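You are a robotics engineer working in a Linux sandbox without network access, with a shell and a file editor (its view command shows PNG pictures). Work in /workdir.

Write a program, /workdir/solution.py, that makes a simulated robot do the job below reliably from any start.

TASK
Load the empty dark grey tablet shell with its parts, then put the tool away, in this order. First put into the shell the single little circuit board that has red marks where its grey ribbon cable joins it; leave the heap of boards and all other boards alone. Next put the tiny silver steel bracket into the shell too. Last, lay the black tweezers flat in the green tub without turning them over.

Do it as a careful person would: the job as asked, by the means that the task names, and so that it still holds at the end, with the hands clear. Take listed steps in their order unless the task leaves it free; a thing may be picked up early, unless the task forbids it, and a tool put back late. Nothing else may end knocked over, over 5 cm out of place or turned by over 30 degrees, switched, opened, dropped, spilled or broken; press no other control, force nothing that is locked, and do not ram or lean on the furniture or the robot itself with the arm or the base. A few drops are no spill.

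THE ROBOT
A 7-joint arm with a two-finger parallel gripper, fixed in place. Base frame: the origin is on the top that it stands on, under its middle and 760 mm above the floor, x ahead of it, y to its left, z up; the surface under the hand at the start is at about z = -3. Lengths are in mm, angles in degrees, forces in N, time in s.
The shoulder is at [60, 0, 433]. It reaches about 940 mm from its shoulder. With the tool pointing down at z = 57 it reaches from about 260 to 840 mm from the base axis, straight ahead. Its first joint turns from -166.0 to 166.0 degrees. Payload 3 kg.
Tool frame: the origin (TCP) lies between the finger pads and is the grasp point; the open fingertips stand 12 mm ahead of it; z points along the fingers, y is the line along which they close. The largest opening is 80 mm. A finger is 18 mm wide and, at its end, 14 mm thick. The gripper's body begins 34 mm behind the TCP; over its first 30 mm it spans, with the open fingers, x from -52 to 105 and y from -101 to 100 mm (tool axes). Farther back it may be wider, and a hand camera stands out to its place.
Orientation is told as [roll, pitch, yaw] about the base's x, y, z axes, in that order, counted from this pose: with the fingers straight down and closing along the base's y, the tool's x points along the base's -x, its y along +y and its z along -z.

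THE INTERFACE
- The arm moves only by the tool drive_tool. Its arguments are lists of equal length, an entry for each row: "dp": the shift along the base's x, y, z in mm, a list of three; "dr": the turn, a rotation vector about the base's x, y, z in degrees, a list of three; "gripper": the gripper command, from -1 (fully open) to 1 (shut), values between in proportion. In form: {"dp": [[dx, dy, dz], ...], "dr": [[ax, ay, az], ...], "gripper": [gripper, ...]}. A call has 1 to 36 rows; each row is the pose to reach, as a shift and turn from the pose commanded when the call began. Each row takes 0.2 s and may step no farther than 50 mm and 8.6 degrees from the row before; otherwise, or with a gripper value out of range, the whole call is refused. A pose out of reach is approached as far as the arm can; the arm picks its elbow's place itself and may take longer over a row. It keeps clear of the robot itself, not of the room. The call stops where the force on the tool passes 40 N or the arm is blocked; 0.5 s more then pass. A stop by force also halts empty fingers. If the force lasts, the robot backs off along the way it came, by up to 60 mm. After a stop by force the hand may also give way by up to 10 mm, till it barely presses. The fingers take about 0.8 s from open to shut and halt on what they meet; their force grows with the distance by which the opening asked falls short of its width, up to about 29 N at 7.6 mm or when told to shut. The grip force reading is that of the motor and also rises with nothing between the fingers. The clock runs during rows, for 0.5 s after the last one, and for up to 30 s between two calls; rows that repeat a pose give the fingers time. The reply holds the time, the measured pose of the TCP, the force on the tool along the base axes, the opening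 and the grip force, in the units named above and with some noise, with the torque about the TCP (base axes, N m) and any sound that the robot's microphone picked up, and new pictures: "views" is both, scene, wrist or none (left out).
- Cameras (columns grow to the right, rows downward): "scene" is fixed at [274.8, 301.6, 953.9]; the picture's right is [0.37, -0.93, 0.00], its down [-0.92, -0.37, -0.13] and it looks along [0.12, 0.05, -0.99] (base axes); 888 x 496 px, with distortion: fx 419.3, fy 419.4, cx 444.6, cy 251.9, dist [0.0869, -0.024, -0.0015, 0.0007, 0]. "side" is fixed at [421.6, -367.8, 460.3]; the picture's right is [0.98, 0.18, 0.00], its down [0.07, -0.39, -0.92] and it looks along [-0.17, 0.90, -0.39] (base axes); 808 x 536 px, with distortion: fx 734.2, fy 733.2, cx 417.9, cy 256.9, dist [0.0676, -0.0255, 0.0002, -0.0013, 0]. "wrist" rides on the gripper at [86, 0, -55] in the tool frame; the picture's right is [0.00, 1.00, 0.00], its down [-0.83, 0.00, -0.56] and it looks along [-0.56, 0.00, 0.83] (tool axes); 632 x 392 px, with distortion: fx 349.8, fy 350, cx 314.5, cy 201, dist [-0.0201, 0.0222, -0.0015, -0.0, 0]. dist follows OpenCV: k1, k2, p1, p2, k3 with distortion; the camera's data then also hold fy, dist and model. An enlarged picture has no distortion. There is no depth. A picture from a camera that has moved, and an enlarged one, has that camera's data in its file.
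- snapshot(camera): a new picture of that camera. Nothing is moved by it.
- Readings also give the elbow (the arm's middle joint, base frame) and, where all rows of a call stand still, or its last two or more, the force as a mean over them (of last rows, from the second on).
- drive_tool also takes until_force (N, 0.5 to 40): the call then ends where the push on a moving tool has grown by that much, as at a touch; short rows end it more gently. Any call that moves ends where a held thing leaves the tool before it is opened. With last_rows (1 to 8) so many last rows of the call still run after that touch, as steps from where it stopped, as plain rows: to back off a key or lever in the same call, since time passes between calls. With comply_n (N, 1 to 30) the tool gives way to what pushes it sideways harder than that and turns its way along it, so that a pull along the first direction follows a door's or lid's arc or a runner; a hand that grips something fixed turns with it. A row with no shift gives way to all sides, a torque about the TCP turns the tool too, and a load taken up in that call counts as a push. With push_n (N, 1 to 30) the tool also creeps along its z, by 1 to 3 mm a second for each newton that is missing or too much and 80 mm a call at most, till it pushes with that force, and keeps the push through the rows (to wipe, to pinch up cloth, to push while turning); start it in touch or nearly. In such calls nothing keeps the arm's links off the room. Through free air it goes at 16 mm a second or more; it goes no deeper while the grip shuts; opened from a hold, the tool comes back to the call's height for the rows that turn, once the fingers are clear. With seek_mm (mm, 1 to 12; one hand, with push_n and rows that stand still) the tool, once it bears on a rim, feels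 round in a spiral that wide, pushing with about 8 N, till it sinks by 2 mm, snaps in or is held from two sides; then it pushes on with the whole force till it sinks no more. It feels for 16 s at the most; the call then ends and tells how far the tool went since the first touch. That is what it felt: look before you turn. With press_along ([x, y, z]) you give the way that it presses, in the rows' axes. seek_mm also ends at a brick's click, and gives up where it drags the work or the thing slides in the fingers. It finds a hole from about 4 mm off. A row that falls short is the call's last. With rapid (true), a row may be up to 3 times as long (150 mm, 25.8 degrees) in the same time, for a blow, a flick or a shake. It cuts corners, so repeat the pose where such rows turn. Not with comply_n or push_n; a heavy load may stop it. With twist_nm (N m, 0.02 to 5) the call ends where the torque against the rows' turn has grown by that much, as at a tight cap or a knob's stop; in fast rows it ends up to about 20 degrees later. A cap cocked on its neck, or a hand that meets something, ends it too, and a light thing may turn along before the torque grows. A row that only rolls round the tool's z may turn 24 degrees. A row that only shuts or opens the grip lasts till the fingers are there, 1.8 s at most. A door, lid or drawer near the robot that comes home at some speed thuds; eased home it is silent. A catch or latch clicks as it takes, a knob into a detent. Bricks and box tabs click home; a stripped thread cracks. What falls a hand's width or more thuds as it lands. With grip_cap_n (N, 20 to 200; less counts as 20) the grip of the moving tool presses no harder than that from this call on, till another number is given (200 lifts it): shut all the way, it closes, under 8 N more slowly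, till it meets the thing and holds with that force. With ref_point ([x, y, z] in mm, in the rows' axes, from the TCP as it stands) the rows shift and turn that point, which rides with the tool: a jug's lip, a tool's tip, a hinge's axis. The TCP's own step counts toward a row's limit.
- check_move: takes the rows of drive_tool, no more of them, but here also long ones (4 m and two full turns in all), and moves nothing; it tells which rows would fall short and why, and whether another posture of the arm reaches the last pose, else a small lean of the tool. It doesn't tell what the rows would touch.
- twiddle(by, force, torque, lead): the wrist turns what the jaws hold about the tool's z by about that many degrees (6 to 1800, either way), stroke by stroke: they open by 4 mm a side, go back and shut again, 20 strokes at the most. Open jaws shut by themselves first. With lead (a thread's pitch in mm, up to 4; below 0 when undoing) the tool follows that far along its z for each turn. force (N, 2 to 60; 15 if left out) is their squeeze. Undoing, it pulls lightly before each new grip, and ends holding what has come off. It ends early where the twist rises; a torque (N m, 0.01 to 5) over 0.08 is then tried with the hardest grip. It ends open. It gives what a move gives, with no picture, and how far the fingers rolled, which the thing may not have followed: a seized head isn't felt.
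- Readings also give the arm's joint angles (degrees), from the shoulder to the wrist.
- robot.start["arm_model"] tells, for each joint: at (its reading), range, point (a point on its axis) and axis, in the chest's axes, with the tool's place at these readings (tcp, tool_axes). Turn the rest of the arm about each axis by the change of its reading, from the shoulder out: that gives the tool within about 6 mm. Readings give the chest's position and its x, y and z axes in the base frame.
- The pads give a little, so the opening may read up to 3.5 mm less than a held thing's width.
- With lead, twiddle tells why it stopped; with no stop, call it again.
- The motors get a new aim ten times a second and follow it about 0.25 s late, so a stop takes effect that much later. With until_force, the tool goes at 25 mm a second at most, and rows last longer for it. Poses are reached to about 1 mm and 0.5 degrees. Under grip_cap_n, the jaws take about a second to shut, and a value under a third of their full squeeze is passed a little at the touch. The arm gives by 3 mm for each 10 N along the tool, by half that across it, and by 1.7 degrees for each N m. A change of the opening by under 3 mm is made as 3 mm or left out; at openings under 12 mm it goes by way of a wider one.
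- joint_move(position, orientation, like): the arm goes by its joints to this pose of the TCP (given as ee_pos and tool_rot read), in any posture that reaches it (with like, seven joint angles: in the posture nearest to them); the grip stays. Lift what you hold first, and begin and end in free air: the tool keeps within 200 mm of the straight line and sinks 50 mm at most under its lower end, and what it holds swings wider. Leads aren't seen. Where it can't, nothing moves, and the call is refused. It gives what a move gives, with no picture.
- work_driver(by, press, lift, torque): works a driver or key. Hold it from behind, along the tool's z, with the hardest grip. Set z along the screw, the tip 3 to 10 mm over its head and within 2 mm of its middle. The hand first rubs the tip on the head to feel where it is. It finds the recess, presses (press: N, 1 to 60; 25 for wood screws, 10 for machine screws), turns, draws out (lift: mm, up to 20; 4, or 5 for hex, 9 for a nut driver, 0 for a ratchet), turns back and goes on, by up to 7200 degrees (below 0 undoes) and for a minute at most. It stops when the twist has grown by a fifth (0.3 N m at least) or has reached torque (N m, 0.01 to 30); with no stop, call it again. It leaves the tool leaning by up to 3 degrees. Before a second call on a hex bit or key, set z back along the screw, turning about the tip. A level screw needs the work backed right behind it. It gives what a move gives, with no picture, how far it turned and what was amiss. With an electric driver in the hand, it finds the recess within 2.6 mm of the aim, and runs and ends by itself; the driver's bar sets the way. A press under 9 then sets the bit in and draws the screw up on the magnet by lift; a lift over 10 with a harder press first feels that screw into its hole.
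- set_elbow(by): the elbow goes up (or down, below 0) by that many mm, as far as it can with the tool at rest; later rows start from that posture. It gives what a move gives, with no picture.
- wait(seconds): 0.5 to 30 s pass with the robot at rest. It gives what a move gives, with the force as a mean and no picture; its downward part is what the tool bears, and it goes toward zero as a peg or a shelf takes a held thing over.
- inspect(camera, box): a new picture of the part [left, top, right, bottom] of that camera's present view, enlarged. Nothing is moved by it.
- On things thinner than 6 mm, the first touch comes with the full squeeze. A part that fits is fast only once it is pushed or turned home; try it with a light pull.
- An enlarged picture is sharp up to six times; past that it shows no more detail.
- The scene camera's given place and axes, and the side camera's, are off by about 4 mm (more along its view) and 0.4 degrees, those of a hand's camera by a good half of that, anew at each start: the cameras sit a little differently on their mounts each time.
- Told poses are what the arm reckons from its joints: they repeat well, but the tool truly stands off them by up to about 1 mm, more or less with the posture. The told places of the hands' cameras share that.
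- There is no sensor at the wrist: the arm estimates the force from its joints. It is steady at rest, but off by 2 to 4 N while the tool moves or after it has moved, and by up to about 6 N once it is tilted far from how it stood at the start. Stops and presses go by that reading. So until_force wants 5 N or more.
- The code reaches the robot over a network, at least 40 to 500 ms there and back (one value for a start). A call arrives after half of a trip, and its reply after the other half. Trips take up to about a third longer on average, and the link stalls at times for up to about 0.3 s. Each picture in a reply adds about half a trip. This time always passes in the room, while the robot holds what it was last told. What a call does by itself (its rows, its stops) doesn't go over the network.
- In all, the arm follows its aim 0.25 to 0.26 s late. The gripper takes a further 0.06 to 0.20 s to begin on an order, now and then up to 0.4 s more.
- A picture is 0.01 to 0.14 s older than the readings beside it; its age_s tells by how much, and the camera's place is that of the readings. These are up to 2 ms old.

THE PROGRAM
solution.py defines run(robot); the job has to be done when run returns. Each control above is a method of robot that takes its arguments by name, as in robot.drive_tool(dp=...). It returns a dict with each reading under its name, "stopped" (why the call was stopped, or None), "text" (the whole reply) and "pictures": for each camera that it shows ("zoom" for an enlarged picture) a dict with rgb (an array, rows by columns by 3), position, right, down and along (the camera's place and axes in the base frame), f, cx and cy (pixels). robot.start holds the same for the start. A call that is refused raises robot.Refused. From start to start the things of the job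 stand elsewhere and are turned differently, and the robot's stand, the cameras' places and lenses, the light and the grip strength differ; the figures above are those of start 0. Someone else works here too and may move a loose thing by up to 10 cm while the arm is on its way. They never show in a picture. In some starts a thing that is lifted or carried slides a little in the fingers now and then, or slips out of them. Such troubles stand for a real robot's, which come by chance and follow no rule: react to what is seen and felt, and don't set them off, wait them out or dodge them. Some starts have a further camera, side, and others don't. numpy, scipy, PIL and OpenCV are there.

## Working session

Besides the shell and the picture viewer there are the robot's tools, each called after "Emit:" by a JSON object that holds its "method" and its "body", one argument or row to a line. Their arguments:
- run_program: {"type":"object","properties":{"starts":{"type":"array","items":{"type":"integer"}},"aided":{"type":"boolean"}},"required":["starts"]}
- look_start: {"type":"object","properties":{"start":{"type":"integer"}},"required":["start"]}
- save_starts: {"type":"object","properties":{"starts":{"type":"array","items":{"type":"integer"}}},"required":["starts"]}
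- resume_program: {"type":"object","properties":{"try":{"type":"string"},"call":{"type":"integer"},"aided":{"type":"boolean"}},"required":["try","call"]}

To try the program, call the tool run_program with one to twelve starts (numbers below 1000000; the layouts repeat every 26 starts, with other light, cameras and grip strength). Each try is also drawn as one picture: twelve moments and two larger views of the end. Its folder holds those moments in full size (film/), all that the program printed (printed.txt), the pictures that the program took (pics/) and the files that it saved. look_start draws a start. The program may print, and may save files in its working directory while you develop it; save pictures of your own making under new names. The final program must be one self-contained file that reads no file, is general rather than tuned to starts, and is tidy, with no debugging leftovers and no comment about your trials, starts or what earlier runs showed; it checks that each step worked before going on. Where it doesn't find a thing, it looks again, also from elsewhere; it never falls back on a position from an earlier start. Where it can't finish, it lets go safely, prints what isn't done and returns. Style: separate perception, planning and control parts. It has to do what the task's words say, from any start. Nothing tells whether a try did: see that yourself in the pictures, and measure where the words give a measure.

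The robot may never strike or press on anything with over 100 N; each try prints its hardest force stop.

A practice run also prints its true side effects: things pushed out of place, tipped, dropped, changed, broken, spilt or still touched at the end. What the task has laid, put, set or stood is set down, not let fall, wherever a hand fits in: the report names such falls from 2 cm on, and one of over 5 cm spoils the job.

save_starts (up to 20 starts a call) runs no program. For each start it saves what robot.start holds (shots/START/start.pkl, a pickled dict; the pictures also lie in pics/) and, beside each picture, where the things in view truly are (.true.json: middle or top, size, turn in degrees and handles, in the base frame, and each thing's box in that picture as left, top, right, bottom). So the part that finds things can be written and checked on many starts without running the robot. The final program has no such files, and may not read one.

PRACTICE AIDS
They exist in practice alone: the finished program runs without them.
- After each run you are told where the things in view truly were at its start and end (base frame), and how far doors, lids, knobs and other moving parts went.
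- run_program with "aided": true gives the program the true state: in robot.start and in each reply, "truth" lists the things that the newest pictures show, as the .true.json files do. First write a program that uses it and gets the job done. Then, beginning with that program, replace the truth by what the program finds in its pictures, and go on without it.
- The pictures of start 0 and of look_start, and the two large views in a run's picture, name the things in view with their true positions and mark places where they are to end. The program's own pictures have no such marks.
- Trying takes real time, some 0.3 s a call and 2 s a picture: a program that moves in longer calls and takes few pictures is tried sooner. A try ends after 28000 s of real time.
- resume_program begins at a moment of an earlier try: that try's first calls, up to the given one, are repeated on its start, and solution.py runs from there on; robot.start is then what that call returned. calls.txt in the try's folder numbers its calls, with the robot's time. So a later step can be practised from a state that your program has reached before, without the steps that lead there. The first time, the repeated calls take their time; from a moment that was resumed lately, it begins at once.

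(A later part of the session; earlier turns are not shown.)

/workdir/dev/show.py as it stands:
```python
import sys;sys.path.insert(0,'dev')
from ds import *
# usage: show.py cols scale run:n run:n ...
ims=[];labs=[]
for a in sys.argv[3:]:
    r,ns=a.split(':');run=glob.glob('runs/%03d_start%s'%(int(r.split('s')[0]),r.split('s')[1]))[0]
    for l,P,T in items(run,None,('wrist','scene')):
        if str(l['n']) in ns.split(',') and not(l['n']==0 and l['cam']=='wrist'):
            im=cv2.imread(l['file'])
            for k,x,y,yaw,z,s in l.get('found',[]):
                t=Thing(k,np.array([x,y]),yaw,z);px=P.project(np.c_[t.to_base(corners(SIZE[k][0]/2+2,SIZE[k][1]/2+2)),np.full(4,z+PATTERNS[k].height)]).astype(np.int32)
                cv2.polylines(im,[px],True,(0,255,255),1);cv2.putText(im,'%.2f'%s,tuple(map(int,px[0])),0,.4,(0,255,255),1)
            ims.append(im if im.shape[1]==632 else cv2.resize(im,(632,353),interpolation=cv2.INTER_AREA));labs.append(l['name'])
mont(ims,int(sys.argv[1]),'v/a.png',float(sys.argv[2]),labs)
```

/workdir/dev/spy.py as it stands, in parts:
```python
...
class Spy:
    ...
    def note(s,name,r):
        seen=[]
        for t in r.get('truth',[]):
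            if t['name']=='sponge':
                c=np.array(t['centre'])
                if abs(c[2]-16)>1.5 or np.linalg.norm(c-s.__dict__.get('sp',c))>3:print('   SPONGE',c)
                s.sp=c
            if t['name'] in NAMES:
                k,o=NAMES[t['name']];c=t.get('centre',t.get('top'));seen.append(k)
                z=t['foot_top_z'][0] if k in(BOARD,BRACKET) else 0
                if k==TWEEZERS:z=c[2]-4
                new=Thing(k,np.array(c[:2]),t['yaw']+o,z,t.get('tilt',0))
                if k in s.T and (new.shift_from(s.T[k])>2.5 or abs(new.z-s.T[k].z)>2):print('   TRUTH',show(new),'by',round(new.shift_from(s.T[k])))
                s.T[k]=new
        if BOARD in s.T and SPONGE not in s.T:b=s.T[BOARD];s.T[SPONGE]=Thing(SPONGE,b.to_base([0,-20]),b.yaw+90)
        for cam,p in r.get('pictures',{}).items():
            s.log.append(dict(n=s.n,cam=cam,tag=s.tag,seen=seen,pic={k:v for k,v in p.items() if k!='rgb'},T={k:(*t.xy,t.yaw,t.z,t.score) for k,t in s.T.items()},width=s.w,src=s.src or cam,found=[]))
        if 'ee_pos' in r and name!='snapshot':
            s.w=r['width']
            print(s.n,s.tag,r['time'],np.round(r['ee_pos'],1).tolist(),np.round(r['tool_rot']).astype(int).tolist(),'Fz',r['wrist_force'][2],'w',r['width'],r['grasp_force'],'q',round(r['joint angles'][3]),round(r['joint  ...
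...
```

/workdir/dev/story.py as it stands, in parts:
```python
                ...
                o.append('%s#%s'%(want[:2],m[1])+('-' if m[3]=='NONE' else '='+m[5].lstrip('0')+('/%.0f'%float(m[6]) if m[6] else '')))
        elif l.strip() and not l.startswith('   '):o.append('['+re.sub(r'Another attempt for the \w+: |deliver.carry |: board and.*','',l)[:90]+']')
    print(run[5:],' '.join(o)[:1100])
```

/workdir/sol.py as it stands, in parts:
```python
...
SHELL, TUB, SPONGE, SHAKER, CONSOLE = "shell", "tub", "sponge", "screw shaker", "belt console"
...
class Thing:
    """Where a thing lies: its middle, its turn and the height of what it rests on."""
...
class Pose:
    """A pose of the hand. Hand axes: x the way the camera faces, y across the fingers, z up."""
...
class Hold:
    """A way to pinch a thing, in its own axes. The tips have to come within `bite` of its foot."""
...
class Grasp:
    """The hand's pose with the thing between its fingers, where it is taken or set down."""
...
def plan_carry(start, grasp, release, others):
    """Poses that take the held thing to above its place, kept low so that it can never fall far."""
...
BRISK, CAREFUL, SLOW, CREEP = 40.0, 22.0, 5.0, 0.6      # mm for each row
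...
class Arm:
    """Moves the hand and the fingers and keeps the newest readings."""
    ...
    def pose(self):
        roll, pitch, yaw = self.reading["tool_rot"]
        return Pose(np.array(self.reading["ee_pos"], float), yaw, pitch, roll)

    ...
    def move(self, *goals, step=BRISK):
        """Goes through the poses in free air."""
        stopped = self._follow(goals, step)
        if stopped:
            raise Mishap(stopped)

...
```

Emit:
{"method": "run_program", "body": {
  "starts": [24,13,14,16,17,18],
  "aided": true
}}

```text
start 24: the program ran to its end; ended at 297 s after 116 calls; force stops 0; side effects: none; picture: runs/018_start24/film.png
truly, at the start (base frame, mm): returned board middle [270.0, 720.0, 34.0], turned 0.0 degrees; tablet shell middle [276.0, 498.0, 5.0], turned 11.0 degrees; steel bracket middle [270.0, 665.0, 34.0], turned 180.0 degrees; tweezers middle [424.0, 760.0, 4.0], turned 135.0 degrees; green pass tub inside top [430.0, 500.0, 2.0], turned -180.0 degrees; foam sheet middle [217.0, 429.0, 0.0], its own corners [[314.0, 582.0, 1.0], [127.0, 561.0, 1.0], [121.0, 276.0, -2.0], [308.0, 297.0, -2.0]], 100% lying open; wrist strap middle [91.0, 572.0, 11.0], its own corners [[114.0, 595.0, 1.0], [116.0, 593.0, 1.0], [116.0, 593.0, 22.0], [113.0, 595.0, 22.0]], 17% lying open; charging board middle [-5.0, 477.0, 13.0], turned 128.0 degrees; charging board middle [17.0, 481.0, 1.0], turned 142.0 degrees; strap snap middle [119.0, 598.0, 11.0], turned 44.0 degrees; charging board middle [-20.0, 506.0, 19.0], turned 126.0 degrees; charging board middle [-4.0, 493.0, 5.0], turned 132.0 degrees; charging board middle [-25.0, 486.0, 15.0], turned 120.0 degrees; charging board middle [-12.0, 531.0, 17.0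], turned 133.0 degrees; charging board middle [-16.0, 499.0, 11.0], turned 122.0 degrees; charging board middle [7.0, 522.0, 2.0], turned 125.0 degrees
truly, at the end (base frame, mm): returned board middle [260.0, 536.0, 5.0], turned -60.0 degrees; tablet shell middle [275.0, 499.0, 5.0], turned 11.0 degrees; steel bracket middle [261.0, 464.0, 5.0], turned 120.0 degrees; tweezers middle [444.0, 778.0, 3.0], turned 141.0 degrees; green pass tub inside top [438.0, 471.0, 2.0], turned 166.0 degrees; tweezer leg middle [446.0, 777.0, 1.0], turned to -0.0 degrees (shut 0.0, open 3.0); sponge middle [270.0, 697.0, 16.0]; tiny screw middle [627.0, 742.0, 17.0], turned -146.0 degrees; tiny screw middle [636.0, 733.0, 17.0], turned -107.0 degrees; tiny screw middle [638.0, 746.0, 17.0], turned 146.0 degrees; tiny screw middle [641.0, 735.0, 17.0], turned 14.0 degrees; tiny screw middle [643.0, 742.0, 17.0], turned -61.0 degrees; tiny screw middle [643.0, 748.0, 17.0], turned -128.0 degrees; screw shaker middle [635.0, 710.0, 15.0], turned -160.0 degrees; green pass tub middle [438.0, 471.0, 18.0], turned 166.0 degrees; ribbon cable middle [283.0, 496.0, 4.0], turned to 0.6 degrees (shut 0.0, open 120.0)
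truly, parts that move: ribbon cable turns from 0 (shut) to 120 (open) degrees: 4.4 at the start, 4.4 to 4.5 on the way, 4.5 at the end; ribbon cable turns from 0 (shut) to 120 (open) degrees: 8.2 at the start, 8.2 to 8.9 on the way, 8.9 at the end; tweezer leg turns from 0 (shut) to 3 (open) degrees: -0 at the start, -0 to -0 on the way, -0 at the end; ribbon cable turns from 0 (shut) to 120 (open) degrees: -8.6 at the start, -8.6 to -8.6 on the way, -8.6 at the end; ribbon cable turns from 0 (shut) to 120 (open) degrees: 3.8 at the start, 3.8 to 3.8 on the way, 3.8 at the end; ribbon cable turns from 0 (shut) to 120 (open) degrees: 9.2 at the start, 9.2 to 9.4 on the way, 9.4 at the end; ribbon cable turns from 0 (shut) to 120 (open) degrees: 3.1 at the start, 3.1 to 3.1 on the way, 3.1 at the end; ribbon cable turns from 0 (shut) to 120 (open) degrees: 14 at the start, 14 to 14 on the way, 14 at the end

start 13: the program ran to its end; ended at 325 s after 118 calls; force stops 0; side effects: steel bracket was let fall 3 cm into its place; tweezers was let fall 4 cm into its place; picture: runs/018_start13/film.png
truly, at the start (base frame, mm): returned board middle [170.0, 720.0, 34.0], turned 0.0 degrees; tablet shell middle [121.0, 426.0, 6.0], turned -178.0 degrees; steel bracket middle [170.0, 665.0, 34.0], turned 180.0 degrees; tweezers middle [426.0, 543.0, 4.0], turned 104.0 degrees; green pass tub inside top [330.0, 500.0, 2.0], turned 180.0 degrees; charging board middle [-111.0, 531.0, 17.0], turned 133.0 degrees; charging board middle [-132.0, 524.0, 20.0], turned 113.0 degrees; charging board middle [-120.0, 506.0, 19.0], turned 126.0 degrees; charging board middle [-125.0, 486.0, 15.0], turned 120.0 degrees; ribbon cable middle [-134.0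, 513.0, 13.0], turned to 6.0 degrees (shut 0.0, open 120.0); charging board middle [-128.0, 526.0, 12.0], turned 133.0 degrees; charging board middle [-116.0, 499.0, 11.0], turned 122.0 degrees; charging board middle [-108.0, 522.0, 9.0], turned 129.0 degrees; charging board middle [-105.0, 477.0, 13.0], turned 128.0 degrees; ribbon cable middle [-146.0, 544.0, 14.0], turned to -9.4 degrees (shut 0.0, open 120.0); ribbon cable middle [-148.0, 526.0, 14.0], turned to -0.2 degrees (shut 0.0, open 120.0)
truly, at the end (base frame, mm): returned board middle [120.0, 464.0, 5.0], turned -69.0 degrees; tablet shell middle [121.0, 426.0, 5.0], turned -178.0 degrees; steel bracket middle [113.0, 472.0, 8.0], turned 149.0 degrees; tweezers middle [404.0, 533.0, 4.0], turned 89.0 degrees; green pass tub inside top [330.0, 500.0, 2.0], turned 180.0 degrees; charging board middle [-105.0, 477.0, 13.0], turned 128.0 degrees; charging board middle [-120.0, 506.0, 19.0], turned 126.0 degrees; charging board middle [-83.0, 481.0, 1.0], turned 142.0 degrees; charging board middle [-125.0, 486.0, 15.0], turned 120.0 degrees; charging board middle [-103.0, 493.0, 5.0], turned 132.0 degrees; charging board middle [-116.0, 499.0, 11.0], turned 122.0 degrees; charging board middle [-111.0, 531.0, 17.0], turned 133.0 degrees; charging board middle [-114.0, 451.0, 3.0], turned 126.0 degrees; charging board middle [-108.0, 522.0, 9.0], turned 129.0 degrees; charging board middle [-132.0, 524.0, 20.0], turned 113.0 degrees; charging board middle [-93.0, 522.0, 2.0], turned 125.0 degrees
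truly, parts that move: ribbon cable turns from 0 (shut) to 120 (open) degrees: 6 at the start, 6 to 6 on the way, 6 at the end; ribbon cable turns from 0 (shut) to 120 (open) degrees: -9.4 at the start, -9.4 to -9.4 on the way, -9.4 at the end; ribbon cable turns from 0 (shut) to 120 (open) degrees: -0.2 at the start, -0.2 to -0.2 on the way, -0.2 at the end; ribbon cable turns from 0 (shut) to 120 (open) degrees: 4.4 at the start, 3.8 to 4.4 on the way, 3.8 at the end; ribbon cable turns from 0 (shut) to 120 (open) degrees: 8.2 at the start, 8.2 to 9.3 on the way, 9.3 at the end; tweezer leg turns from 0 (shut) to 3 (open) degrees: -0 at the start, -0 to 2.8 on the way, -0 at the end; ribbon cable turns from 0 (shut) to 120 (open) degrees: -8.6 at the start, -8.6 to -8.6 on the way, -8.6 at the end; ribbon cable turns from 0 (shut) to 120 (open) degrees: 4.3 at the start, 3.8 to 4.3 on the way, 3.8 at the end

start 14: the program ran to its end; ended at 409 s after 158 calls; force stops 0; side effects: none; picture: runs/018_start14/film.png
truly, at the start (base frame, mm): returned board middle [417.0, 601.0, 34.0], turned -45.0 degrees; tablet shell middle [180.0, 477.0, 5.0], turned -127.0 degrees; steel bracket middle [378.0, 562.0, 34.0], turned 135.0 degrees; tweezers middle [575.0, 426.0, 4.0], turned 54.0 degrees; green pass tub inside top [375.0, 332.0, 2.0], turned 135.0 degrees; green pass tub middle [375.0, 332.0, 18.0], turned 135.0 degrees; foam sheet middle [174.0, 432.0, 0.0], its own corners [[351.0, 472.0, 1.0], [203.0, 590.0, 1.0], [-2.0, 393.0, -2.0], [145.0, 275.0, -2.0]], 100% lying open; ribbon cable middle [449.0, 569.0, 31.0], turned to 4.4 degrees (shut 0.0, open 120.0); sponge middle [403.0, 587.0, 16.0]; ribbon cable middle [495.0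, 523.0, 21.0], turned to 8.2 degrees (shut 0.0, open 120.0); strap snap middle [224.0, 622.0, 11.0], turned -1.0 degrees; wrist strap middle [186.0, 622.0, 11.0], its own corners [[219.0, 624.0, 1.0], [218.0, 620.0, 1.0], [218.0, 620.0, 22.0], [218.0, 624.0, 22.0]], 17% lying open; tweezer leg middle [577.0, 423.0, 4.0], turned to -0.0 degrees (shut 0.0, open 3.0); emergency stop middle [554.0, 109.0, 86.0], slid to 0.0 (shut 0.0, open 6.0)
truly, at the end (base frame, mm): returned board middle [149.0, 502.0, 5.0], turned -17.0 degrees; tablet shell middle [182.0, 480.0, 5.0], turned -127.0 degrees; steel bracket middle [194.0, 443.0, 5.0], turned 153.0 degrees; tweezers middle [371.0, 328.0, 6.0], turned 45.0 degrees; green pass tub inside top [375.0, 332.0, 2.0], turned 135.0 degrees; green pass tub middle [375.0, 332.0, 18.0], turned 135.0 degrees; tweezer leg middle [370.0, 327.0, 3.0], turned to -0.0 degrees (shut 0.0, open 3.0); ribbon cable middle [256.0, 468.0, 5.0], turned to -2.8 degrees (shut 0.0, open 120.0); emergency stop middle [554.0, 109.0, 86.0], slid to 0.0 (shut 0.0, open 6.0); foam sheet middle [175.0, 433.0, 0.0], its own corners [[352.0, 474.0, 1.0], [204.0, 591.0, 1.0], [-1.0, 393.0, -2.0], [147.0, 276.0, -2.0]], 100% lying open; ribbon cable middle [193.0, 488.0, 4.0], turned to 0.6 degrees (shut 0.0, open 120.0); sponge middle [401.0, 585.0, 16.0]; screw shaker middle [668.0, 336.0, 15.0], turned 155.0 degrees; belt speed dial middle [563.0, 18.0, 65.0], turned to 0.0 degrees (shut 0.0, open 90.0); belt stop button middle [617.0, 55.0, 62.0], slid to -0.0 (shut 0.0, open 4.0); strap snap middle [224.0, 622.0, 11.0], turned -1.0 degrees
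truly, parts that move: ribbon cable turns from 0 (shut) to 120 (open) degrees: 4.4 at the start, 4.4 to 4.4 on the way, 4.4 at the end; ribbon cable turns from 0 (shut) to 120 (open) degrees: 8.2 at the start, 8.2 to 9 on the way, 9 at the end; tweezer leg turns from 0 (shut) to 3 (open) degrees: -0 at the start, -0 to 2.8 on the way, -0 at the end; emergency stop slides from 0 (shut) to 6 (open) mm: 0 at the start, 0 to 0 on the way, 0 at the end; ribbon cable turns from 0 (shut) to 120 (open) degrees: -8.6 at the start, -8.6 to -8.6 on the way, -8.6 at the end; ribbon cable turns from 0 (shut) to 120 (open) degrees: 3.8 at the start, 3.8 to 3.8 on the way, 3.8 at the end; ribbon cable turns from 0 (shut) to 120 (open) degrees: 9.2 at the start, 9.2 to 9.2 on the way, 9.2 at the end; ribbon cable turns from 0 (shut) to 120 (open) degrees: 3.8 at the start, 3.8 to 3.8 on the way, 3.8 at the end

start 16: the program ran to its end; ended at 48 s after 20 calls; force stops 0; side effects: none; picture: runs/018_start16/film.png
truly, at the start (base frame, mm): returned board middle [488.0, 531.0, 34.0], turned -45.0 degrees; tablet shell middle [245.0, 357.0, 6.0], turned 137.0 degrees; steel bracket middle [484.0, 553.0, 34.0], turned 41.0 degrees; tweezers middle [588.0, 363.0, 4.0], turned 100.0 degrees; green pass tub inside top [445.0, 262.0, 2.0], turned 135.0 degrees; green pass tub middle [445.0, 262.0, 18.0], turned 135.0 degrees; foam sheet middle [245.0, 362.0, 0.0], its own corners [[421.0, 401.0, 1.0], [274.0, 519.0, 1.0], [68.0, 322.0, -2.0], [216.0, 204.0, -2.0]], 100% lying open; ribbon cable middle [520.0, 498.0, 31.0], turned to 4.4 degrees (shut 0.0, open 120.0); tweezer leg middle [591.0, 362.0, 4.0], turned to -0.0 degrees (shut 0.0, open 3.0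); ribbon cable middle [566.0, 452.0, 21.0], turned to 8.2 degrees (shut 0.0, open 120.0); sponge middle [474.0, 516.0, 16.0]; strap snap middle [294.0, 551.0, 11.0], turned -1.0 degrees; wrist strap middle [257.0, 552.0, 11.0], its own corners [[289.0, 553.0, 1.0], [289.0, 549.0, 1.0], [289.0, 549.0, 22.0], [289.0, 553.0, 22.0]], 17% lying open; emergency stop middle [625.0, 38.0, 86.0], slid to 0.0 (shut 0.0, open 6.0); earth cord middle [350.0, 629.0, 2.0]; tiny screw middle [736.0, 303.0, 17.0], turned 176.0 degrees
truly, at the end (base frame, mm): returned board middle [488.0, 531.0, 34.0], turned -45.0 degrees; tablet shell middle [245.0, 357.0, 6.0], turned 137.0 degrees; steel bracket middle [484.0, 553.0, 34.0], turned 41.0 degrees; tweezers middle [588.0, 363.0, 4.0], turned 100.0 degrees; green pass tub inside top [445.0, 262.0, 2.0], turned 135.0 degrees; ribbon cable middle [566.0, 452.0, 21.0], turned to 8.2 degrees (shut 0.0, open 120.0); ribbon cable middle [520.0, 498.0, 31.0], turned to 4.4 degrees (shut 0.0, open 120.0); tweezer leg middle [591.0, 362.0, 4.0], turned to -0.0 degrees (shut 0.0, open 3.0); sponge middle [474.0, 516.0, 16.0]; tiny screw middle [736.0, 303.0, 17.0], turned 176.0 degrees; tiny screw middle [741.0, 301.0, 17.0], turned -84.0 degrees; tiny screw middle [746.0, 298.0, 17.0], turned 113.0 degrees; tiny screw middle [742.0, 294.0, 17.0], turned 33.0 degrees; tiny screw middle [751.0, 303.0, 17.0], turned -99.0 degrees; tiny screw middle [751.0, 296.0, 17.0], turned -95.0 degrees; tiny screw middle [747.0, 291.0, 17.0], turned 143.0 degrees
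truly, parts that move: ribbon cable turns from 0 (shut) to 120 (open) degrees: 4.4 at the start, 4.4 to 4.4 on the way, 4.4 at the end; tweezer leg turns from 0 (shut) to 3 (open) degrees: -0 at the start, -0 to -0 on the way, -0 at the end; ribbon cable turns from 0 (shut) to 120 (open) degrees: 8.2 at the start, 8.2 to 8.2 on the way, 8.2 at the end; emergency stop slides from 0 (shut) to 6 (open) mm: 0 at the start, 0 to 0 on the way, 0 at the end; belt speed dial turns from 0 (shut) to 90 (open) degrees: 0 at the start, 0 to 0 on the way, 0 at the end; belt stop button slides from 0 (shut) to 4 (open) mm: -0 at the start, -0 to -0 on the way, -0 at the end; ribbon cable turns from 0 (shut) to 120 (open) degrees: -0.6 at the start, -0.6 to -0.6 on the way, -0.6 at the end; ribbon cable turns from 0 (shut) to 120 (open) degrees: -0.6 at the start, -0.6 to -0.6 on the way, -0.6 at the end

start 17: the program ran to its end; ended at 491 s after 214 calls; force stops 2, the hardest at 124 N; side effects: none; picture: runs/018_start17/film.png
truly, at the start (base frame, mm): returned board middle [346.0, 601.0, 34.0], turned -45.0 degrees; tablet shell middle [104.0, 428.0, 6.0], turned 137.0 degrees; steel bracket middle [342.0, 558.0, 34.0], turned 40.0 degrees; tweezers middle [481.0, 498.0, 4.0], turned -44.0 degrees; green pass tub inside top [304.0, 332.0, 2.0], turned 135.0 degrees; foam sheet middle [103.0, 432.0, 0.0], its own corners [[280.0, 472.0, 1.0], [133.0, 590.0, 1.0], [-73.0, 393.0, -2.0], [74.0, 275.0, -2.0]], 100% lying open; strap snap middle [153.0, 622.0, 11.0], turned -1.0 degrees; wrist strap middle [115.0, 622.0, 11.0], its own corners [[148.0, 624.0, 1.0], [148.0, 620.0, 1.0], [148.0, 620.0, 22.0], [148.0, 624.0, 22.0]], 17% lying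 open; green pass tub middle [304.0, 332.0, 18.0], turned 135.0 degrees; sponge middle [332.0, 587.0, 16.0]; ribbon cable middle [379.0, 569.0, 31.0], turned to 4.4 degrees (shut 0.0, open 120.0); charging board middle [-1.0, 611.0, 1.0], turned 97.0 degrees; charging board middle [-20.0, 624.0, 13.0], turned 83.0 degrees; charging board middle [20.0, 647.0, 2.0], turned 80.0 degrees; charging board middle [14.0, 667.0, 17.0], turned 88.0 degrees; charging board middle [-8.0, 634.0, 5.0], turned 87.0 degrees
truly, at the end (base frame, mm): returned board middle [73.0, 393.0, 5.0], turned 26.0 degrees; tablet shell middle [104.0, 427.0, 5.0], turned 136.0 degrees; steel bracket middle [103.0, 453.0, 5.0], turned 53.0 degrees; tweezers middle [307.0, 333.0, 3.0], turned -136.0 degrees; green pass tub inside top [304.0, 332.0, 2.0], turned 135.0 degrees; green pass tub middle [304.0, 332.0, 18.0], turned 135.0 degrees; tweezer leg middle [308.0, 334.0, 6.0], turned to -0.0 degrees (shut 0.0, open 3.0); ribbon cable middle [173.0, 443.0, 4.0], turned to -0.6 degrees (shut 0.0, open 120.0); emergency stop middle [484.0, 109.0, 86.0], slid to 0.0 (shut 0.0, open 6.0); ribbon cable middle [114.0, 413.0, 4.0], turned to 0.6 degrees (shut 0.0, open 120.0); foam sheet middle [103.0, 432.0, 0.0], its own corners [[280.0, 472.0, 1.0], [133.0, 590.0, 1.0], [-73.0, 393.0, -2.0], [74.0, 275.0, -2.0]], 100% lying open; sponge middle [332.0, 586.0, 16.0]; screw shaker middle [597.0, 336.0, 15.0], turned 155.0 degrees; belt speed dial middle [492.0, 18.0, 65.0], turned to 0.0 degrees (shut 0.0, open 90.0); belt stop button middle [546.0, 55.0, 62.0], slid to -0.0 (shut 0.0, open 4.0); strap snap middle [153.0, 622.0, 11.0], turned -1.0 degrees
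truly, parts that move: ribbon cable turns from 0 (shut) to 120 (open) degrees: 4.4 at the start, 4.4 to 4.4 on the way, 4.4 at the end; emergency stop slides from 0 (shut) to 6 (open) mm: 0 at the start, 0 to 0 on the way, 0 at the end; ribbon cable turns from 0 (shut) to 120 (open) degrees: 8.2 at the start, 8.2 to 8.8 on the way, 8.8 at the end; belt speed dial turns from 0 (shut) to 90 (open) degrees: 0 at the start, 0 to 0 on the way, 0 at the end; ribbon cable turns from 0 (shut) to 120 (open) degrees: 4.4 at the start, 4.4 to 4.4 on the way, 4.4 at the end; belt stop button slides from 0 (shut) to 4 (open) mm: -0 at the start, -0 to -0 on the way, -0 at the end; tweezer leg turns from 0 (shut) to 3 (open) degrees: -0 at the start, -0 to 2.8 on the way, -0 at the end; ribbon cable turns from 0 (shut) to 120 (open) degrees: -8.6 at the start, -8.6 to -8.6 on the way, -8.6 at the end

start 18: the program ran to its end; ended at 484 s after 198 calls; force stops 0; side effects: shell was pushed out of place; sponge was pushed out of place; steel bracket was let fall 3 cm into its place; picture: runs/018_start18/film.png
truly, at the start (base frame, mm): returned board middle [417.0, 601.0, 34.0], turned -45.0 degrees; tablet shell middle [251.0, 458.0, 5.0], turned 156.0 degrees; steel bracket middle [387.0, 567.0, 34.0], turned 25.0 degrees; tweezers middle [576.0, 501.0, 4.0], turned -14.0 degrees; green pass tub inside top [375.0, 332.0, 2.0], turned 135.0 degrees; charging board middle [51.0, 624.0, 13.0], turned 83.0 degrees; charging board middle [8.0, 624.0, 10.0], turned 71.0 degrees; charging board middle [43.0, 644.0, 15.0], turned 75.0 degrees; charging board middle [61.0, 655.0, 19.0], turned 81.0 degrees; charging board middle [26.0, 611.0, 3.0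], turned 81.0 degrees; charging board middle [-10.0, 608.0, 3.0], turned 67.0 degrees; charging board middle [14.0, 659.0, 14.0], turned 61.0 degrees; face-down charging board middle [-6.0, 634.0, 5.0], turned 64.0 degrees; charging board middle [59.0, 648.0, 11.0], turned 77.0 degrees; charging board middle [23.0, 636.0, 5.0], turned 77.0 degrees; charging board middle [69.0, 611.0, 1.0], turned 97.0 degrees
truly, at the end (base frame, mm): returned board middle [121.0, 324.0, 3.0], turned -88.0 degrees; tablet shell middle [110.0, 287.0, 3.0], turned 161.0 degrees; steel bracket middle [112.0, 292.0, 2.0], turned 91.0 degrees; tweezers middle [576.0, 501.0, 4.0], turned -14.0 degrees; green pass tub inside top [375.0, 332.0, 2.0], turned 135.0 degrees; tweezer leg middle [573.0, 499.0, 4.0], turned to -0.0 degrees (shut 0.0, open 3.0); tiny screw middle [665.0, 374.0, 17.0], turned 176.0 degrees; tiny screw middle [670.0, 372.0, 17.0], turned -84.0 degrees; tiny screw middle [671.0, 364.0, 17.0], turned 33.0 degrees; tiny screw middle [675.0, 369.0, 17.0], turned 113.0 degrees; tiny screw middle [680.0, 373.0, 17.0], turned -99.0 degrees; tiny screw middle [676.0, 362.0, 17.0], turned 143.0 degrees; tiny screw middle [680.0, 367.0, 17.0], turned -95.0 degrees; tiny screw middle [685.0, 371.0, 17.0], turned -160.0 degrees; tiny screw middle [682.0, 359.0, 17.0], turned 77.0 degrees; tiny screw middle [685.0, 364.0, 17.0], turned 169.0 degrees
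truly, parts that move: ribbon cable turns from 0 (shut) to 120 (open) degrees: 4.4 at the start, 4.4 to 5.3 on the way, 5.3 at the end; ribbon cable turns from 0 (shut) to 120 (open) degrees: 8.2 at the start, 8.2 to 8.6 on the way, 8.6 at the end; tweezer leg turns from 0 (shut) to 3 (open) degrees: -0 at the start, -0 to -0 on the way, -0 at the end; ribbon cable turns from 0 (shut) to 120 (open) degrees: -8.6 at the start, -8.6 to -8.6 on the way, -8.6 at the end; ribbon cable turns from 0 (shut) to 120 (open) degrees: 8.9 at the start, 8.9 to 8.9 on the way, 8.9 at the end; ribbon cable turns from 0 (shut) to 120 (open) degrees: 5.9 at the start, 5.9 to 5.9 on the way, 5.9 at the end; ribbon cable turns from 0 (shut) to 120 (open) degrees: 9.8 at the start, 9.8 to 9.8 on the way, 9.8 at the end; ribbon cable turns from 0 (shut) to 120 (open) degrees: 7.2 at the start, 7.2 to 8 on the way, 8 at the end
```

```bash
cd /workdir && python3 dev/story.py 18; grep -n -B3 -A2 "passed\|N limit\|40 N" runs/018_start17/printed.txt | cut -c1-200 | head -30; grep -i "stop" runs/018_start17/calls.txt | grep -v "changed by" | cut -c1-250 | head
```

```text
018_start13 [0 start 0.0 [-84.2, 525.7, 262.1] [0, 0, 0] Fz 0.0 w 80.0 0.1 q 128 98] bo#6=1.25/1 bo#8=1.25/1 w42.8@29 [INJECT board 9 36] [it slipped] {z32 t0} bo#25=1.25/2 bo#27=1.24/1 w42.8@29 {z3 t0} bo#47=1.13/1 bo#49=1.25/1 {z32 t1} br#53=.66/1 br#55=.83/0 w25.0@29 [INJECT bracket 15 22] [it slipped] {z6 t0} br#72=.57/8 tw#76=.88/2 tw#78=.67/4 w1.0@1 [INJECT tweezers 6 13] [it slipped] {z0 t90} tw#94- tw#96- tw#98- tw#100- tw#102- tw#104- tw#106- tw#108- tw#110- tw#112- tw#114- tw#116- [Stopping: the tweezers can't be found.] [Not done: the tweezers is not in the tub.] [CPU 93]
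018_start14 [0 start 0.0 [279.6, 360.7, 324.4] [0, 0, 0] Fz 0.0 w 80.0 0.0 q 150 58] bo#6=1.17/1 bo#8=1.20/1 w43.1@30 [INJECT board 18 29] [it slipped] {z0 t3} bo#25=.88/2 bo#27=1.08/1 w43.0@3 {z3 t0} bo#45=1.02/1 bo#47=1.16/1 {z32 t0} br#51=.72/1 br#53=.70/1 w25.3@29 [INJECT bracket 5 19] [it slipped] {z0 t0} br#70=.69/1 br#72=.73/1 w0.0@0 [the fingers missed it] {z0 t0} br#84=.62/2 br#86=.90/2 br#88=.61/1 w25.3@0 {z3 t0} br#106=.91/1 br#108=.79/1 tw#112=.90/1 tw#114=.70/2 w1.3@1 [INJECT tweezers 9 20] [it slipped] {z0 t90} tw#130- tw#132=.64/4 tw#134=.71/6 tw#136- w7.5@0 {z2 t90} tw#154=.83/2 tw#156=1.01/4 [Done] [CPU 88]
018_start16 [0 start 0.0 [385.7, 293.9, 276.1] [0, 0, 0] Fz 0.0 w 79.9 0.2 q 149 42] sh#4- sh#6- sh#8- sh#10- sh#12- sh#14- sh#16- sh#18- [Stopping: the shell can't be found.] [Not done: the board is not in the shell.] [Not done: the bracket is not in the shell.] [Not done: the tweezers is not in the tub.] [CPU 13]
018_start17 [0 start 0.0 [151.7, 454.8, 318.6] [0, 0, 0] Fz 0.0 w 80.0 0.1 q 142 78] bo#8=1.25/2 bo#10=1.23/2 w42.8@29 [INJECT board 27 33] [it slipped] {z3 t0} bo#27=1.19/1 bo#29=1.25/2 w42.8@3 {z2 t0} bo#47=1.17/1 bo#49=1.22/1 br#53=1.05/1 br#55=1.04/1 w25.1@29 [INJECT bracket 7 23] [it slipped] {z0 t0} br#72=.86/1 br#74=.86/1 w7.3@0 [it slipped] br#88=.85/0 br#90=.86/1 <STOP 95> w0.0@1 [the fingers missed it] {z0 t0} br#103=.85/0 br#105=.88/0 w0.4@1 <STOP 110> w0.4@1 [the fingers missed it] {z0 t0} br#118=.86/1 br#120=.89/1 [the fingers missed it] {z0 t0} br#132=.86/0 br#134=.88/1 w0.0@2 [the fingers missed it] {z0 t0} br#146=.83/0 br#148=.59/1 w24.8@1 {z3 t2} br#166=.95/1 br#168=.99/0 tw#172=.92/2 tw#174- w1.1@0 [INJECT tweezers 1 21] [it slipped] {z-3 t90} tw#190=.84/6 tw#192- w6.8@0 {z-1 t90} tw#210=.85/2 tw#212=.99/3 [Done] [CPU 97]
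018_start18 [0 start 0.0 [23.4, 557.5, 264.3] [0, 0, 0] Fz 0.0 w 79.9 0.1 q 125 86] bo#6=1.22/1 bo#8=1.24/1 w23.8@30 [INJECT board 12 33] [it slipped] {z32 t0} bo#25=1.25/0 bo#27=1.26/0 w42.9@30 <shell by 112> [the shell has moved] {z3 t0} bo#54=1.14/2 bo#56=1.23/1 {z35 t11} br#60=.59/70 br#62- br#64- br#66=.56/0 br#68- br#70- br#72=.57/5 br#74- w25.4@29 [INJECT bracket 7 15] <shell by 127> [it slipped] {z0 t1} sh#89- sh#93- {z34 t10} br#99=.61/3 br#101=.61/4 w25.1@28 {z0 t1} sh#120- {z1 t1} br#124=.62/28 br#126=.81/2 tw#130=.96/4 tw#132=.96/5 [the arm fell short] tw#137=.96/4 tw#139=.96/5 [the arm fell short] tw#144=.96/5 tw#146=.96/5 [the arm fell short] tw#151=.96/5 tw#153=.96/4 [the arm fell short] tw#158=.96/4 tw#160=.96/5 [the arm fell short] tw#165=.96/4 tw#167=.96/4 [the arm fell short] tw#172=.96/4 tw#174=.96/4 [the arm fell short] tw#179=.96/4 tw#181=.96/5 [the arm fell short] tw#186=.96/4 tw#188=.96/4 [the arm fell short] tw#193=.96/4 tw#195=.96/5 [the arm fell short] [Stopping: the tweezers won't go into the tub.] [Not done: the tweezers is not in the tub.] [CPU 140]
018_start24 [0 start 0.0 [135.4, 453.4, 276.4] [0, 0, 0] Fz 0.0 w 79.9 0.1 q 145 80] bo#6=1.25/1 bo#8=1.24/0 w42.8@29 [INJECT board 18 35] [it slipped] {z32 t0} bo#25=1.23/1 bo#27=1.19/1 w42.8@30 {z3 t0} bo#46=1.15/2 bo#48=1.25/2 {z32 t0} br#52=.75/2 br#54=.76/1 w24.8@29 [INJECT bracket 1 17] [it slipped] {z32 t0} br#71=.84/2 br#73=.76/2 w25.2@29 {z4 t1} br#92=.88/2 br#94=.81/2 tw#98=.92/1 haulw0.0@5 <tub by 53> {z-1 t90} tw#112=.90/4 tw#114=.65/5 [Stopping: there is no way to take the tweezers.] [Not done: the tweezers is not in the tub.] [CPU 72]
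127-93 take.pinch.feel bracket 225.4 [264.8, 541.5, 12.2] [0, 0, 44] Fz 1.0 w 15.1 0.1 q 109 48 stopped in row 10: the force on the tool changed by as much  
128-94 take.pinch bracket 226.3 [264.7, 541.7, 12.2] [0, 0, 44] Fz 0.8 w 15.1 0.1 q 109 48  
129-   TRUTH bracket [262. 544.] yaw 44 z 0.0 s 0.00 by 4
130:95 take.pinch.work_fingers bracket 228.7 [264.6, 541.8, 12.7] [0, 0, 44] Fz 4.8 w 3.1 0.0 q 109 48 stopped in row 3: the force on the tool passed its limit at  
131-96 take.pinch.work_fingers bracket 229.9 [264.2, 541.8, 12.7] [0, 0, 44] Fz 4.3 w 0.0 35.5 q 109 48  
132-97 take.unhand.work_fingers bracket 232.2 [264.6, 541.6, 12.5] [0, 0, 44] Fz 4.2 w 16.9 0.1 q 109 48  
--
146-108 take.pinch.feel bracket 257.1 [251.7, 535.2, 12.3] [0, 0, 44] Fz 1.7 w 15.0 0.0 q 112 48 stopped in row 12: the force on the tool changed by as much  
147-109 take.pinch bracket 258.0 [251.7, 535.2, 12.3] [0, 0, 44] Fz 1.5 w 15.0 0.0 q 112 48  
148-   TRUTH bracket [260. 548.] yaw 44 z 0.0 s 0.00 by 3
149:110 take.pinch.work_fingers bracket 259.3 [251.7, 535.0, 12.7] [0, 0, 44] Fz 5.4 w 0.4 4.0 q 112 48 stopped in row 4: the force on the tool passed its limit at  
150-111 take.pinch.work_fingers bracket 260.6 [251.7, 535.0, 12.7] [0, 0, 44] Fz 5.4 w 0.4 4.2 q 112 48  
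151-112 take.unhand.work_fingers bracket 262.8 [252.1, 535.2, 12.2] [0, 0, 44] Fz 3.5 w 17.6 0.1 q 112 48  
```

```bash
cd /workdir && sed -i "s/elif l.strip() and not l.startswith('   ')/elif l.strip() and not l.startswith(('   ','0 '))/" dev/story.py; awk '/^26 /{f=1} /^56 /{f=0} f' runs/018_start18/printed.txt | grep -v "SEEN.*\(board\|brac\)" | cut -c1-135 | head -34;  grep -E "SPONGE|TRUTH shell|^13[1-3] |^8[0-3] " runs/018_start18/printed.txt | cut -c1-190; python3 dev/show.py 3 0.7 18s18:27,37,40,60,89,132
```

```text
26 take.travel board 77.9 [415.6, 604.7, 119.2] [0, 0, 106] Fz 0.3 w 79.9 0.1 q 87 -54  
28 take.pinch board 81.7 [415.2, 604.3, 86.2] [0, 0, 106] Fz 0.5 w 55.8 0.0 q 85 -55  
29 take.pinch.feel board 84.5 [416.1, 604.2, 46.8] [0, 0, 106] Fz 1.5 w 55.8 0.1 q 81 -56  
30 take.pinch board 85.5 [416.3, 604.2, 45.2] [0, 0, 106] Fz 2.1 w 55.8 0.1 q 81 -56  
31 take.pinch.work_fingers board 87.8 [416.2, 604.1, 45.3] [0, 0, 106] Fz 0.6 w 46.9 0.1 q 81 -55  
32 take.pinch.feel board 89.4 [415.9, 605.2, 41.6] [0, 0, 106] Fz 5.6 w 46.9 0.1 q 80 -55  
33 take.pinch.work_fingers board 91.5 [415.2, 605.5, 41.8] [0, 0, 106] Fz 4.9 w 42.9 27.5 q 81 -56  
   PLAN plan_release (2, 0) 180 6 [261.1 494.5  15. ] 86 0.0 0.0 cost 3.0 board [261.2 496.5] yaw -94 z 3.0 s 0.00
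   TRUTH board [414. 606.] yaw -73 z 37.0 s 1.00 by 0
34 deliver.carry board 94.2 [415.0, 604.7, 47.9] [0, 0, 106] Fz -0.8 w 42.9 27.2 q 81 -56  
   TRUTH board [260. 494.] yaw -93 z 39.0 s 15.00 by 191
   TRUTH shell [189. 381.] yaw -107 z 0 s 0.00 by 112
   TRUTH bracket [252. 498.] yaw -11 z 36.0 s 9.00 by 152
   SPONGE [297. 497.  22.]
35 deliver.carry board 100.2 [260.6, 494.8, 52.8] [0, 15, 86] Fz 1.5 w 42.9 27.2 q 113 -27  
   SPONGE [297. 497.  22.]
Another attempt for the board: the shell has moved
   SPONGE [297. 497.  22.]
37 take_stock.still_holds board 102.4 [260.9, 494.7, 52.7] [0, 15, 86] Fz 1.6 w 42.9 26.8 q 113 -27  
   TRUTH board [274. 395.] yaw -69 z 210.0 s 1.00 by 107
   SPONGE [297. 498.  21.]
38 locate.view.travel shell 106.2 [274.3, 393.6, 219.9] [0, 0, 110] Fz 0.2 w 42.9 26.7 q 147 -55  
   SPONGE [297. 498.  21.]
   SEEN 39 shell [190.3 382.8] yaw 73 z 0.0 s 0.46 err 3.0 
   TRUTH board [221. 327.] yaw -60 z 210.0 s 1.00 by 86
   SPONGE [297. 498.  21.]
40 locate.view.travel shell 109.1 [221.5, 326.5, 219.7] [0, 0, 119] Fz 0.8 w 42.9 26.9 q 163 -51  
   SPONGE [297. 498.  21.]
   SEEN 41 shell [187.6 378.7] yaw 72 z 0.0 s 0.68 err 4.7 
   PLAN plan_release (2, 0) 180 6 [200.7 416.6  15. ] 92 0.0 0.0 cost 3.0 board [200.6 418.6] yaw -88 z 3.0 s 0.00
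   TRUTH board [221. 327.] yaw -60 z 219.0 s 1.00 by 0
   SPONGE [297. 498.  21.]
42 deliver.carry board 112.7 [221.2, 325.6, 229.0] [0, 0, 119] Fz -2.1 w 42.9 26.9 q 163 -50  
   TRUTH board [201. 416.] yaw -87 z 38.0 s 15.00 by 96
   TRUTH shell [189. 381.] yaw -107 z 0 s 0.00 by 112
   SPONGE [297. 497.  22.]
   SPONGE [297. 497.  22.]
   SPONGE [297. 497.  22.]
   SPONGE [297. 498.  21.]
   SPONGE [297. 498.  21.]
   SPONGE [297. 498.  21.]
   SPONGE [297. 498.  21.]
   SPONGE [297. 498.  21.]
   SPONGE [297. 498.  21.]
   SPONGE [297. 498.  21.]
   SPONGE [297. 498.  21.]
   SPONGE [297. 498.  21.]
   SPONGE [297. 498.  21.]
   SPONGE [299. 499.  21.]
   SPONGE [299. 499.  21.]
   SPONGE [299. 499.  21.]
   SPONGE [299. 499.  21.]
   SPONGE [299. 499.  21.]
   SPONGE [299. 499.  21.]
   SPONGE [299. 499.  21.]
   SPONGE [299. 499.  21.]
   SPONGE [299. 499.  21.]
   SPONGE [299. 499.  21.]
   SPONGE [299. 499.  21.]
   SPONGE [299. 499.  21.]
   SPONGE [299. 499.  21.]
   SPONGE [299. 499.  21.]
   SPONGE [299. 499.  21.]
   SPONGE [299. 499.  21.]
   SPONGE [299. 499.  21.]
   SPONGE [299. 499.  21.]
   SPONGE [299. 499.  21.]
   SPONGE [299. 499.  21.]
   SPONGE [299. 499.  21.]
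   SPONGE [299. 499.  21.]
   SPONGE [299. 499.  21.]
   SPONGE [299. 499.  21.]
   SPONGE [299. 499.  21.]
   SPONGE [299. 499.  21.]
   SPONGE [299. 499.  21.]
   SPONGE [299. 499.  21.]
   SPONGE [299. 499.  20.]
   SPONGE [299. 499.  20.]
   SPONGE [297. 499.  20.]
   SPONGE [297. 499.  20.]
   SPONGE [296. 500.  20.]
80 take.pinch.work_fingers bracket 215.1 [258.1, 511.0, 40.6] [0, 0, 84] Fz 6.5 w 25.4 27.6 q 120 -27  
   SPONGE [295. 498.  21.]
81 deliver.carry bracket 218.1 [257.5, 510.1, 47.0] [0, 0, 84] Fz 0.4 w 25.1 27.5 q 120 -27  
   TRUTH shell [111. 286.] yaw -110 z 0 s 1.00 by 127
   SPONGE [219. 393.  22.]
83 deliver.carry bracket 223.7 [190.0, 415.2, 64.2] [0, 0, 43] Fz -1.1 w 0.0 20.8 q 141 2 the held thing left the tool 
   SPONGE [219. 393.  22.]
   SPONGE [219. 393.  22.]
   SPONGE [219. 393.  22.]
   SPONGE [219. 393.  22.]
   SPONGE [219. 393.  22.]
   SPONGE [219. 393.  22.]
   SPONGE [219. 393.  22.]
   SPONGE [219. 393.  22.]
   SPONGE [219. 393.  22.]
   SPONGE [219. 393.  22.]
   SPONGE [219. 393.  22.]
   SPONGE [219. 393.  22.]
   SPONGE [219. 393.  22.]
   SPONGE [219. 393.  22.]
   SPONGE [219. 393.  22.]
   SPONGE [219. 393.  22.]
   SPONGE [219. 393.  22.]
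   SPONGE [219. 393.  22.]
   SPONGE [219. 393.  22.]
   SPONGE [219. 393.  22.]
   SPONGE [219. 393.  21.]
   SPONGE [218. 394.  22.]
   SPONGE [218. 395.  21.]
   SPONGE [217. 395.  22.]
   TRUTH shell [110. 287.] yaw -109 z 0 s 1.00 by 4
   SPONGE [215. 396.  22.]
   SPONGE [188. 350.  24.]
   SPONGE [188. 350.  24.]
   SPONGE [188. 350.  24.]
   SPONGE [188. 350.  24.]
   SPONGE [188. 350.  24.]
   SPONGE [188. 350.  24.]
   SPONGE [188. 350.  24.]
   SPONGE [188. 350.  24.]
   SPONGE [188. 350.  24.]
   SPONGE [188. 350.  24.]
   SPONGE [188. 350.  24.]
   SPONGE [188. 350.  24.]
   SPONGE [188. 350.  24.]
   SPONGE [188. 350.  24.]
   SPONGE [188. 350.  24.]
   SPONGE [188. 350.  24.]
   SPONGE [188. 350.  24.]
   SPONGE [188. 350.  24.]
   SPONGE [188. 350.  24.]
   SPONGE [188. 350.  24.]
   SPONGE [188. 350.  24.]
131 take.travel tweezers 335.7 [536.2, 445.3, 151.1] [0, 0, 42] Fz 0.2 w 79.9 0.0 q 97 39  ['out of reach, approached as far as the arm can: row 2 (row 2: joint 1, 2 at its end (1 is at the 
133 take.pinch tweezers 338.9 [536.2, 445.3, 151.0] [0, 0, 41] Fz -1.4 w 20.5 0.0 q 97 40  ['out of reach, approached as far as the arm can: row 1 (row 1: joint 1, 2 at its end (1 is at the 
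   SPONGE [188. 350.  24.]
   SPONGE [188. 350.  24.]
   SPONGE [188. 350.  24.]
   SPONGE [188. 350.  24.]
   SPONGE [188. 350.  24.]
   SPONGE [188. 350.  24.]
   SPONGE [188. 350.  24.]
   SPONGE [188. 350.  24.]
   SPONGE [188. 350.  24.]
   SPONGE [188. 350.  24.]
   SPONGE [188. 350.  24.]
   SPONGE [188. 350.  24.]
   SPONGE [188. 350.  24.]
   SPONGE [188. 350.  24.]
   SPONGE [188. 350.  24.]
   SPONGE [188. 350.  24.]
   SPONGE [188. 350.  24.]
   SPONGE [188. 350.  24.]
   SPONGE [188. 350.  24.]
   SPONGE [188. 350.  24.]
   SPONGE [188. 350.  24.]
   SPONGE [188. 350.  24.]
   SPONGE [188. 350.  24.]
   SPONGE [188. 350.  24.]
   SPONGE [188. 350.  24.]
   SPONGE [188. 350.  24.]
   SPONGE [188. 350.  24.]
```

View /workdir/v/a.png

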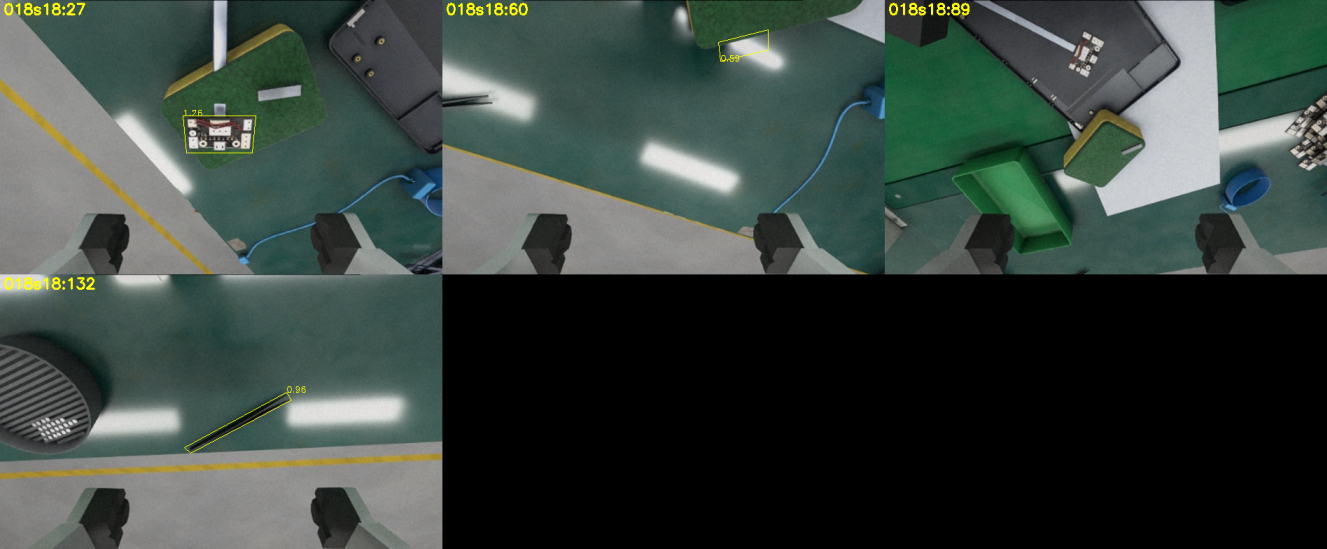

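```bash
cd /workdir && sed -i "s/if abs(c\[2\]-16)>1.5 or np.linalg.norm(c-s.__dict__.get('sp',c))>3:/if np.linalg.norm(c-s.__dict__.get('sp',c))>3:/" dev/spy.py; grep -E "^ ?35\b" runs/018_start18/calls.txt | cut -c1-300; grep -E "SEEN (6|25) (brac|spon)" runs/018_start18/printed.txt; grep -E "^131 " runs/018_start18/printed.txt | cut -c80-600; grep -n "out of reach" runs/01[78]*/printed.txt | cut -c1-60 | head -3
cat > dev/x2.py <<'E'

def run(robot):
    arm=Arm(robot);arm.opening=0
    b=Thing(BOARD,np.array([414.,606]),-73,32);hold=Hold((2,0),180,44,6,3,0);g=Grasp(b,hold,Pose(np.array([415,604,44.]),106),0)
    rel=Grasp(Thing(BOARD,np.array([261.,496]),-94,3),hold,Pose(np.array([261.1,494.5,15]),86),0)
    ot=[Thing(SPONGE,np.array([403.,586]),45),Thing(BRACKET,np.array([387.,567]),25,32),Thing(SHELL,np.array([251.,458]),66),Thing(TUB,np.array([375.,332]),45),Thing(TWEEZERS,np.array([576.,501]),166)]
    for p in plan_carry(arm.pose,g,rel,ot)[:8]:
        arm.move(p,step=CAREFUL);T={t['name']:t for t in arm.reading['truth']}
        print(p.at.round(),round(p.pitch),round(p.roll),arm.pose.at,[(T[k]['centre'],T[k].get('foot_top_z')) for k in('returned board','steel bracket','sponge') if k in T])
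    print(' '*3000)
E
cat sol.py dev/x2.py > solution.py
```

```text
35 100.2 s drive_tool
   SEEN 6 sponge [403.6 585.7] yaw 45 z 0.0 s 0.59 err 1.4 [0.36]
   SEEN 6 bracket [387.6 567.2] yaw 26 z 32.0 s 1.03 err 0.8 
   SEEN 25 sponge [403.6 585.7] yaw 45 z 0.0 s 0.56 err 1.4 
   SEEN 25 bracket [387.3 567. ] yaw 25 z 32.0 s 1.04 err 0.7 [0.8]
.0 q 97 39  ['out of reach, approached as far as the arm can: row 2 (row 2: joint 1, 2 at its end (1 is at the shoulder); short by 7.0 mm and 5.0 degrees)']
runs/018_start18/printed.txt:244:109 deliver.carry bracket 2
runs/018_start18/printed.txt:247:111 deliver.set_down.lower.
runs/018_start18/printed.txt:249:112 deliver.set_down.lower.
```

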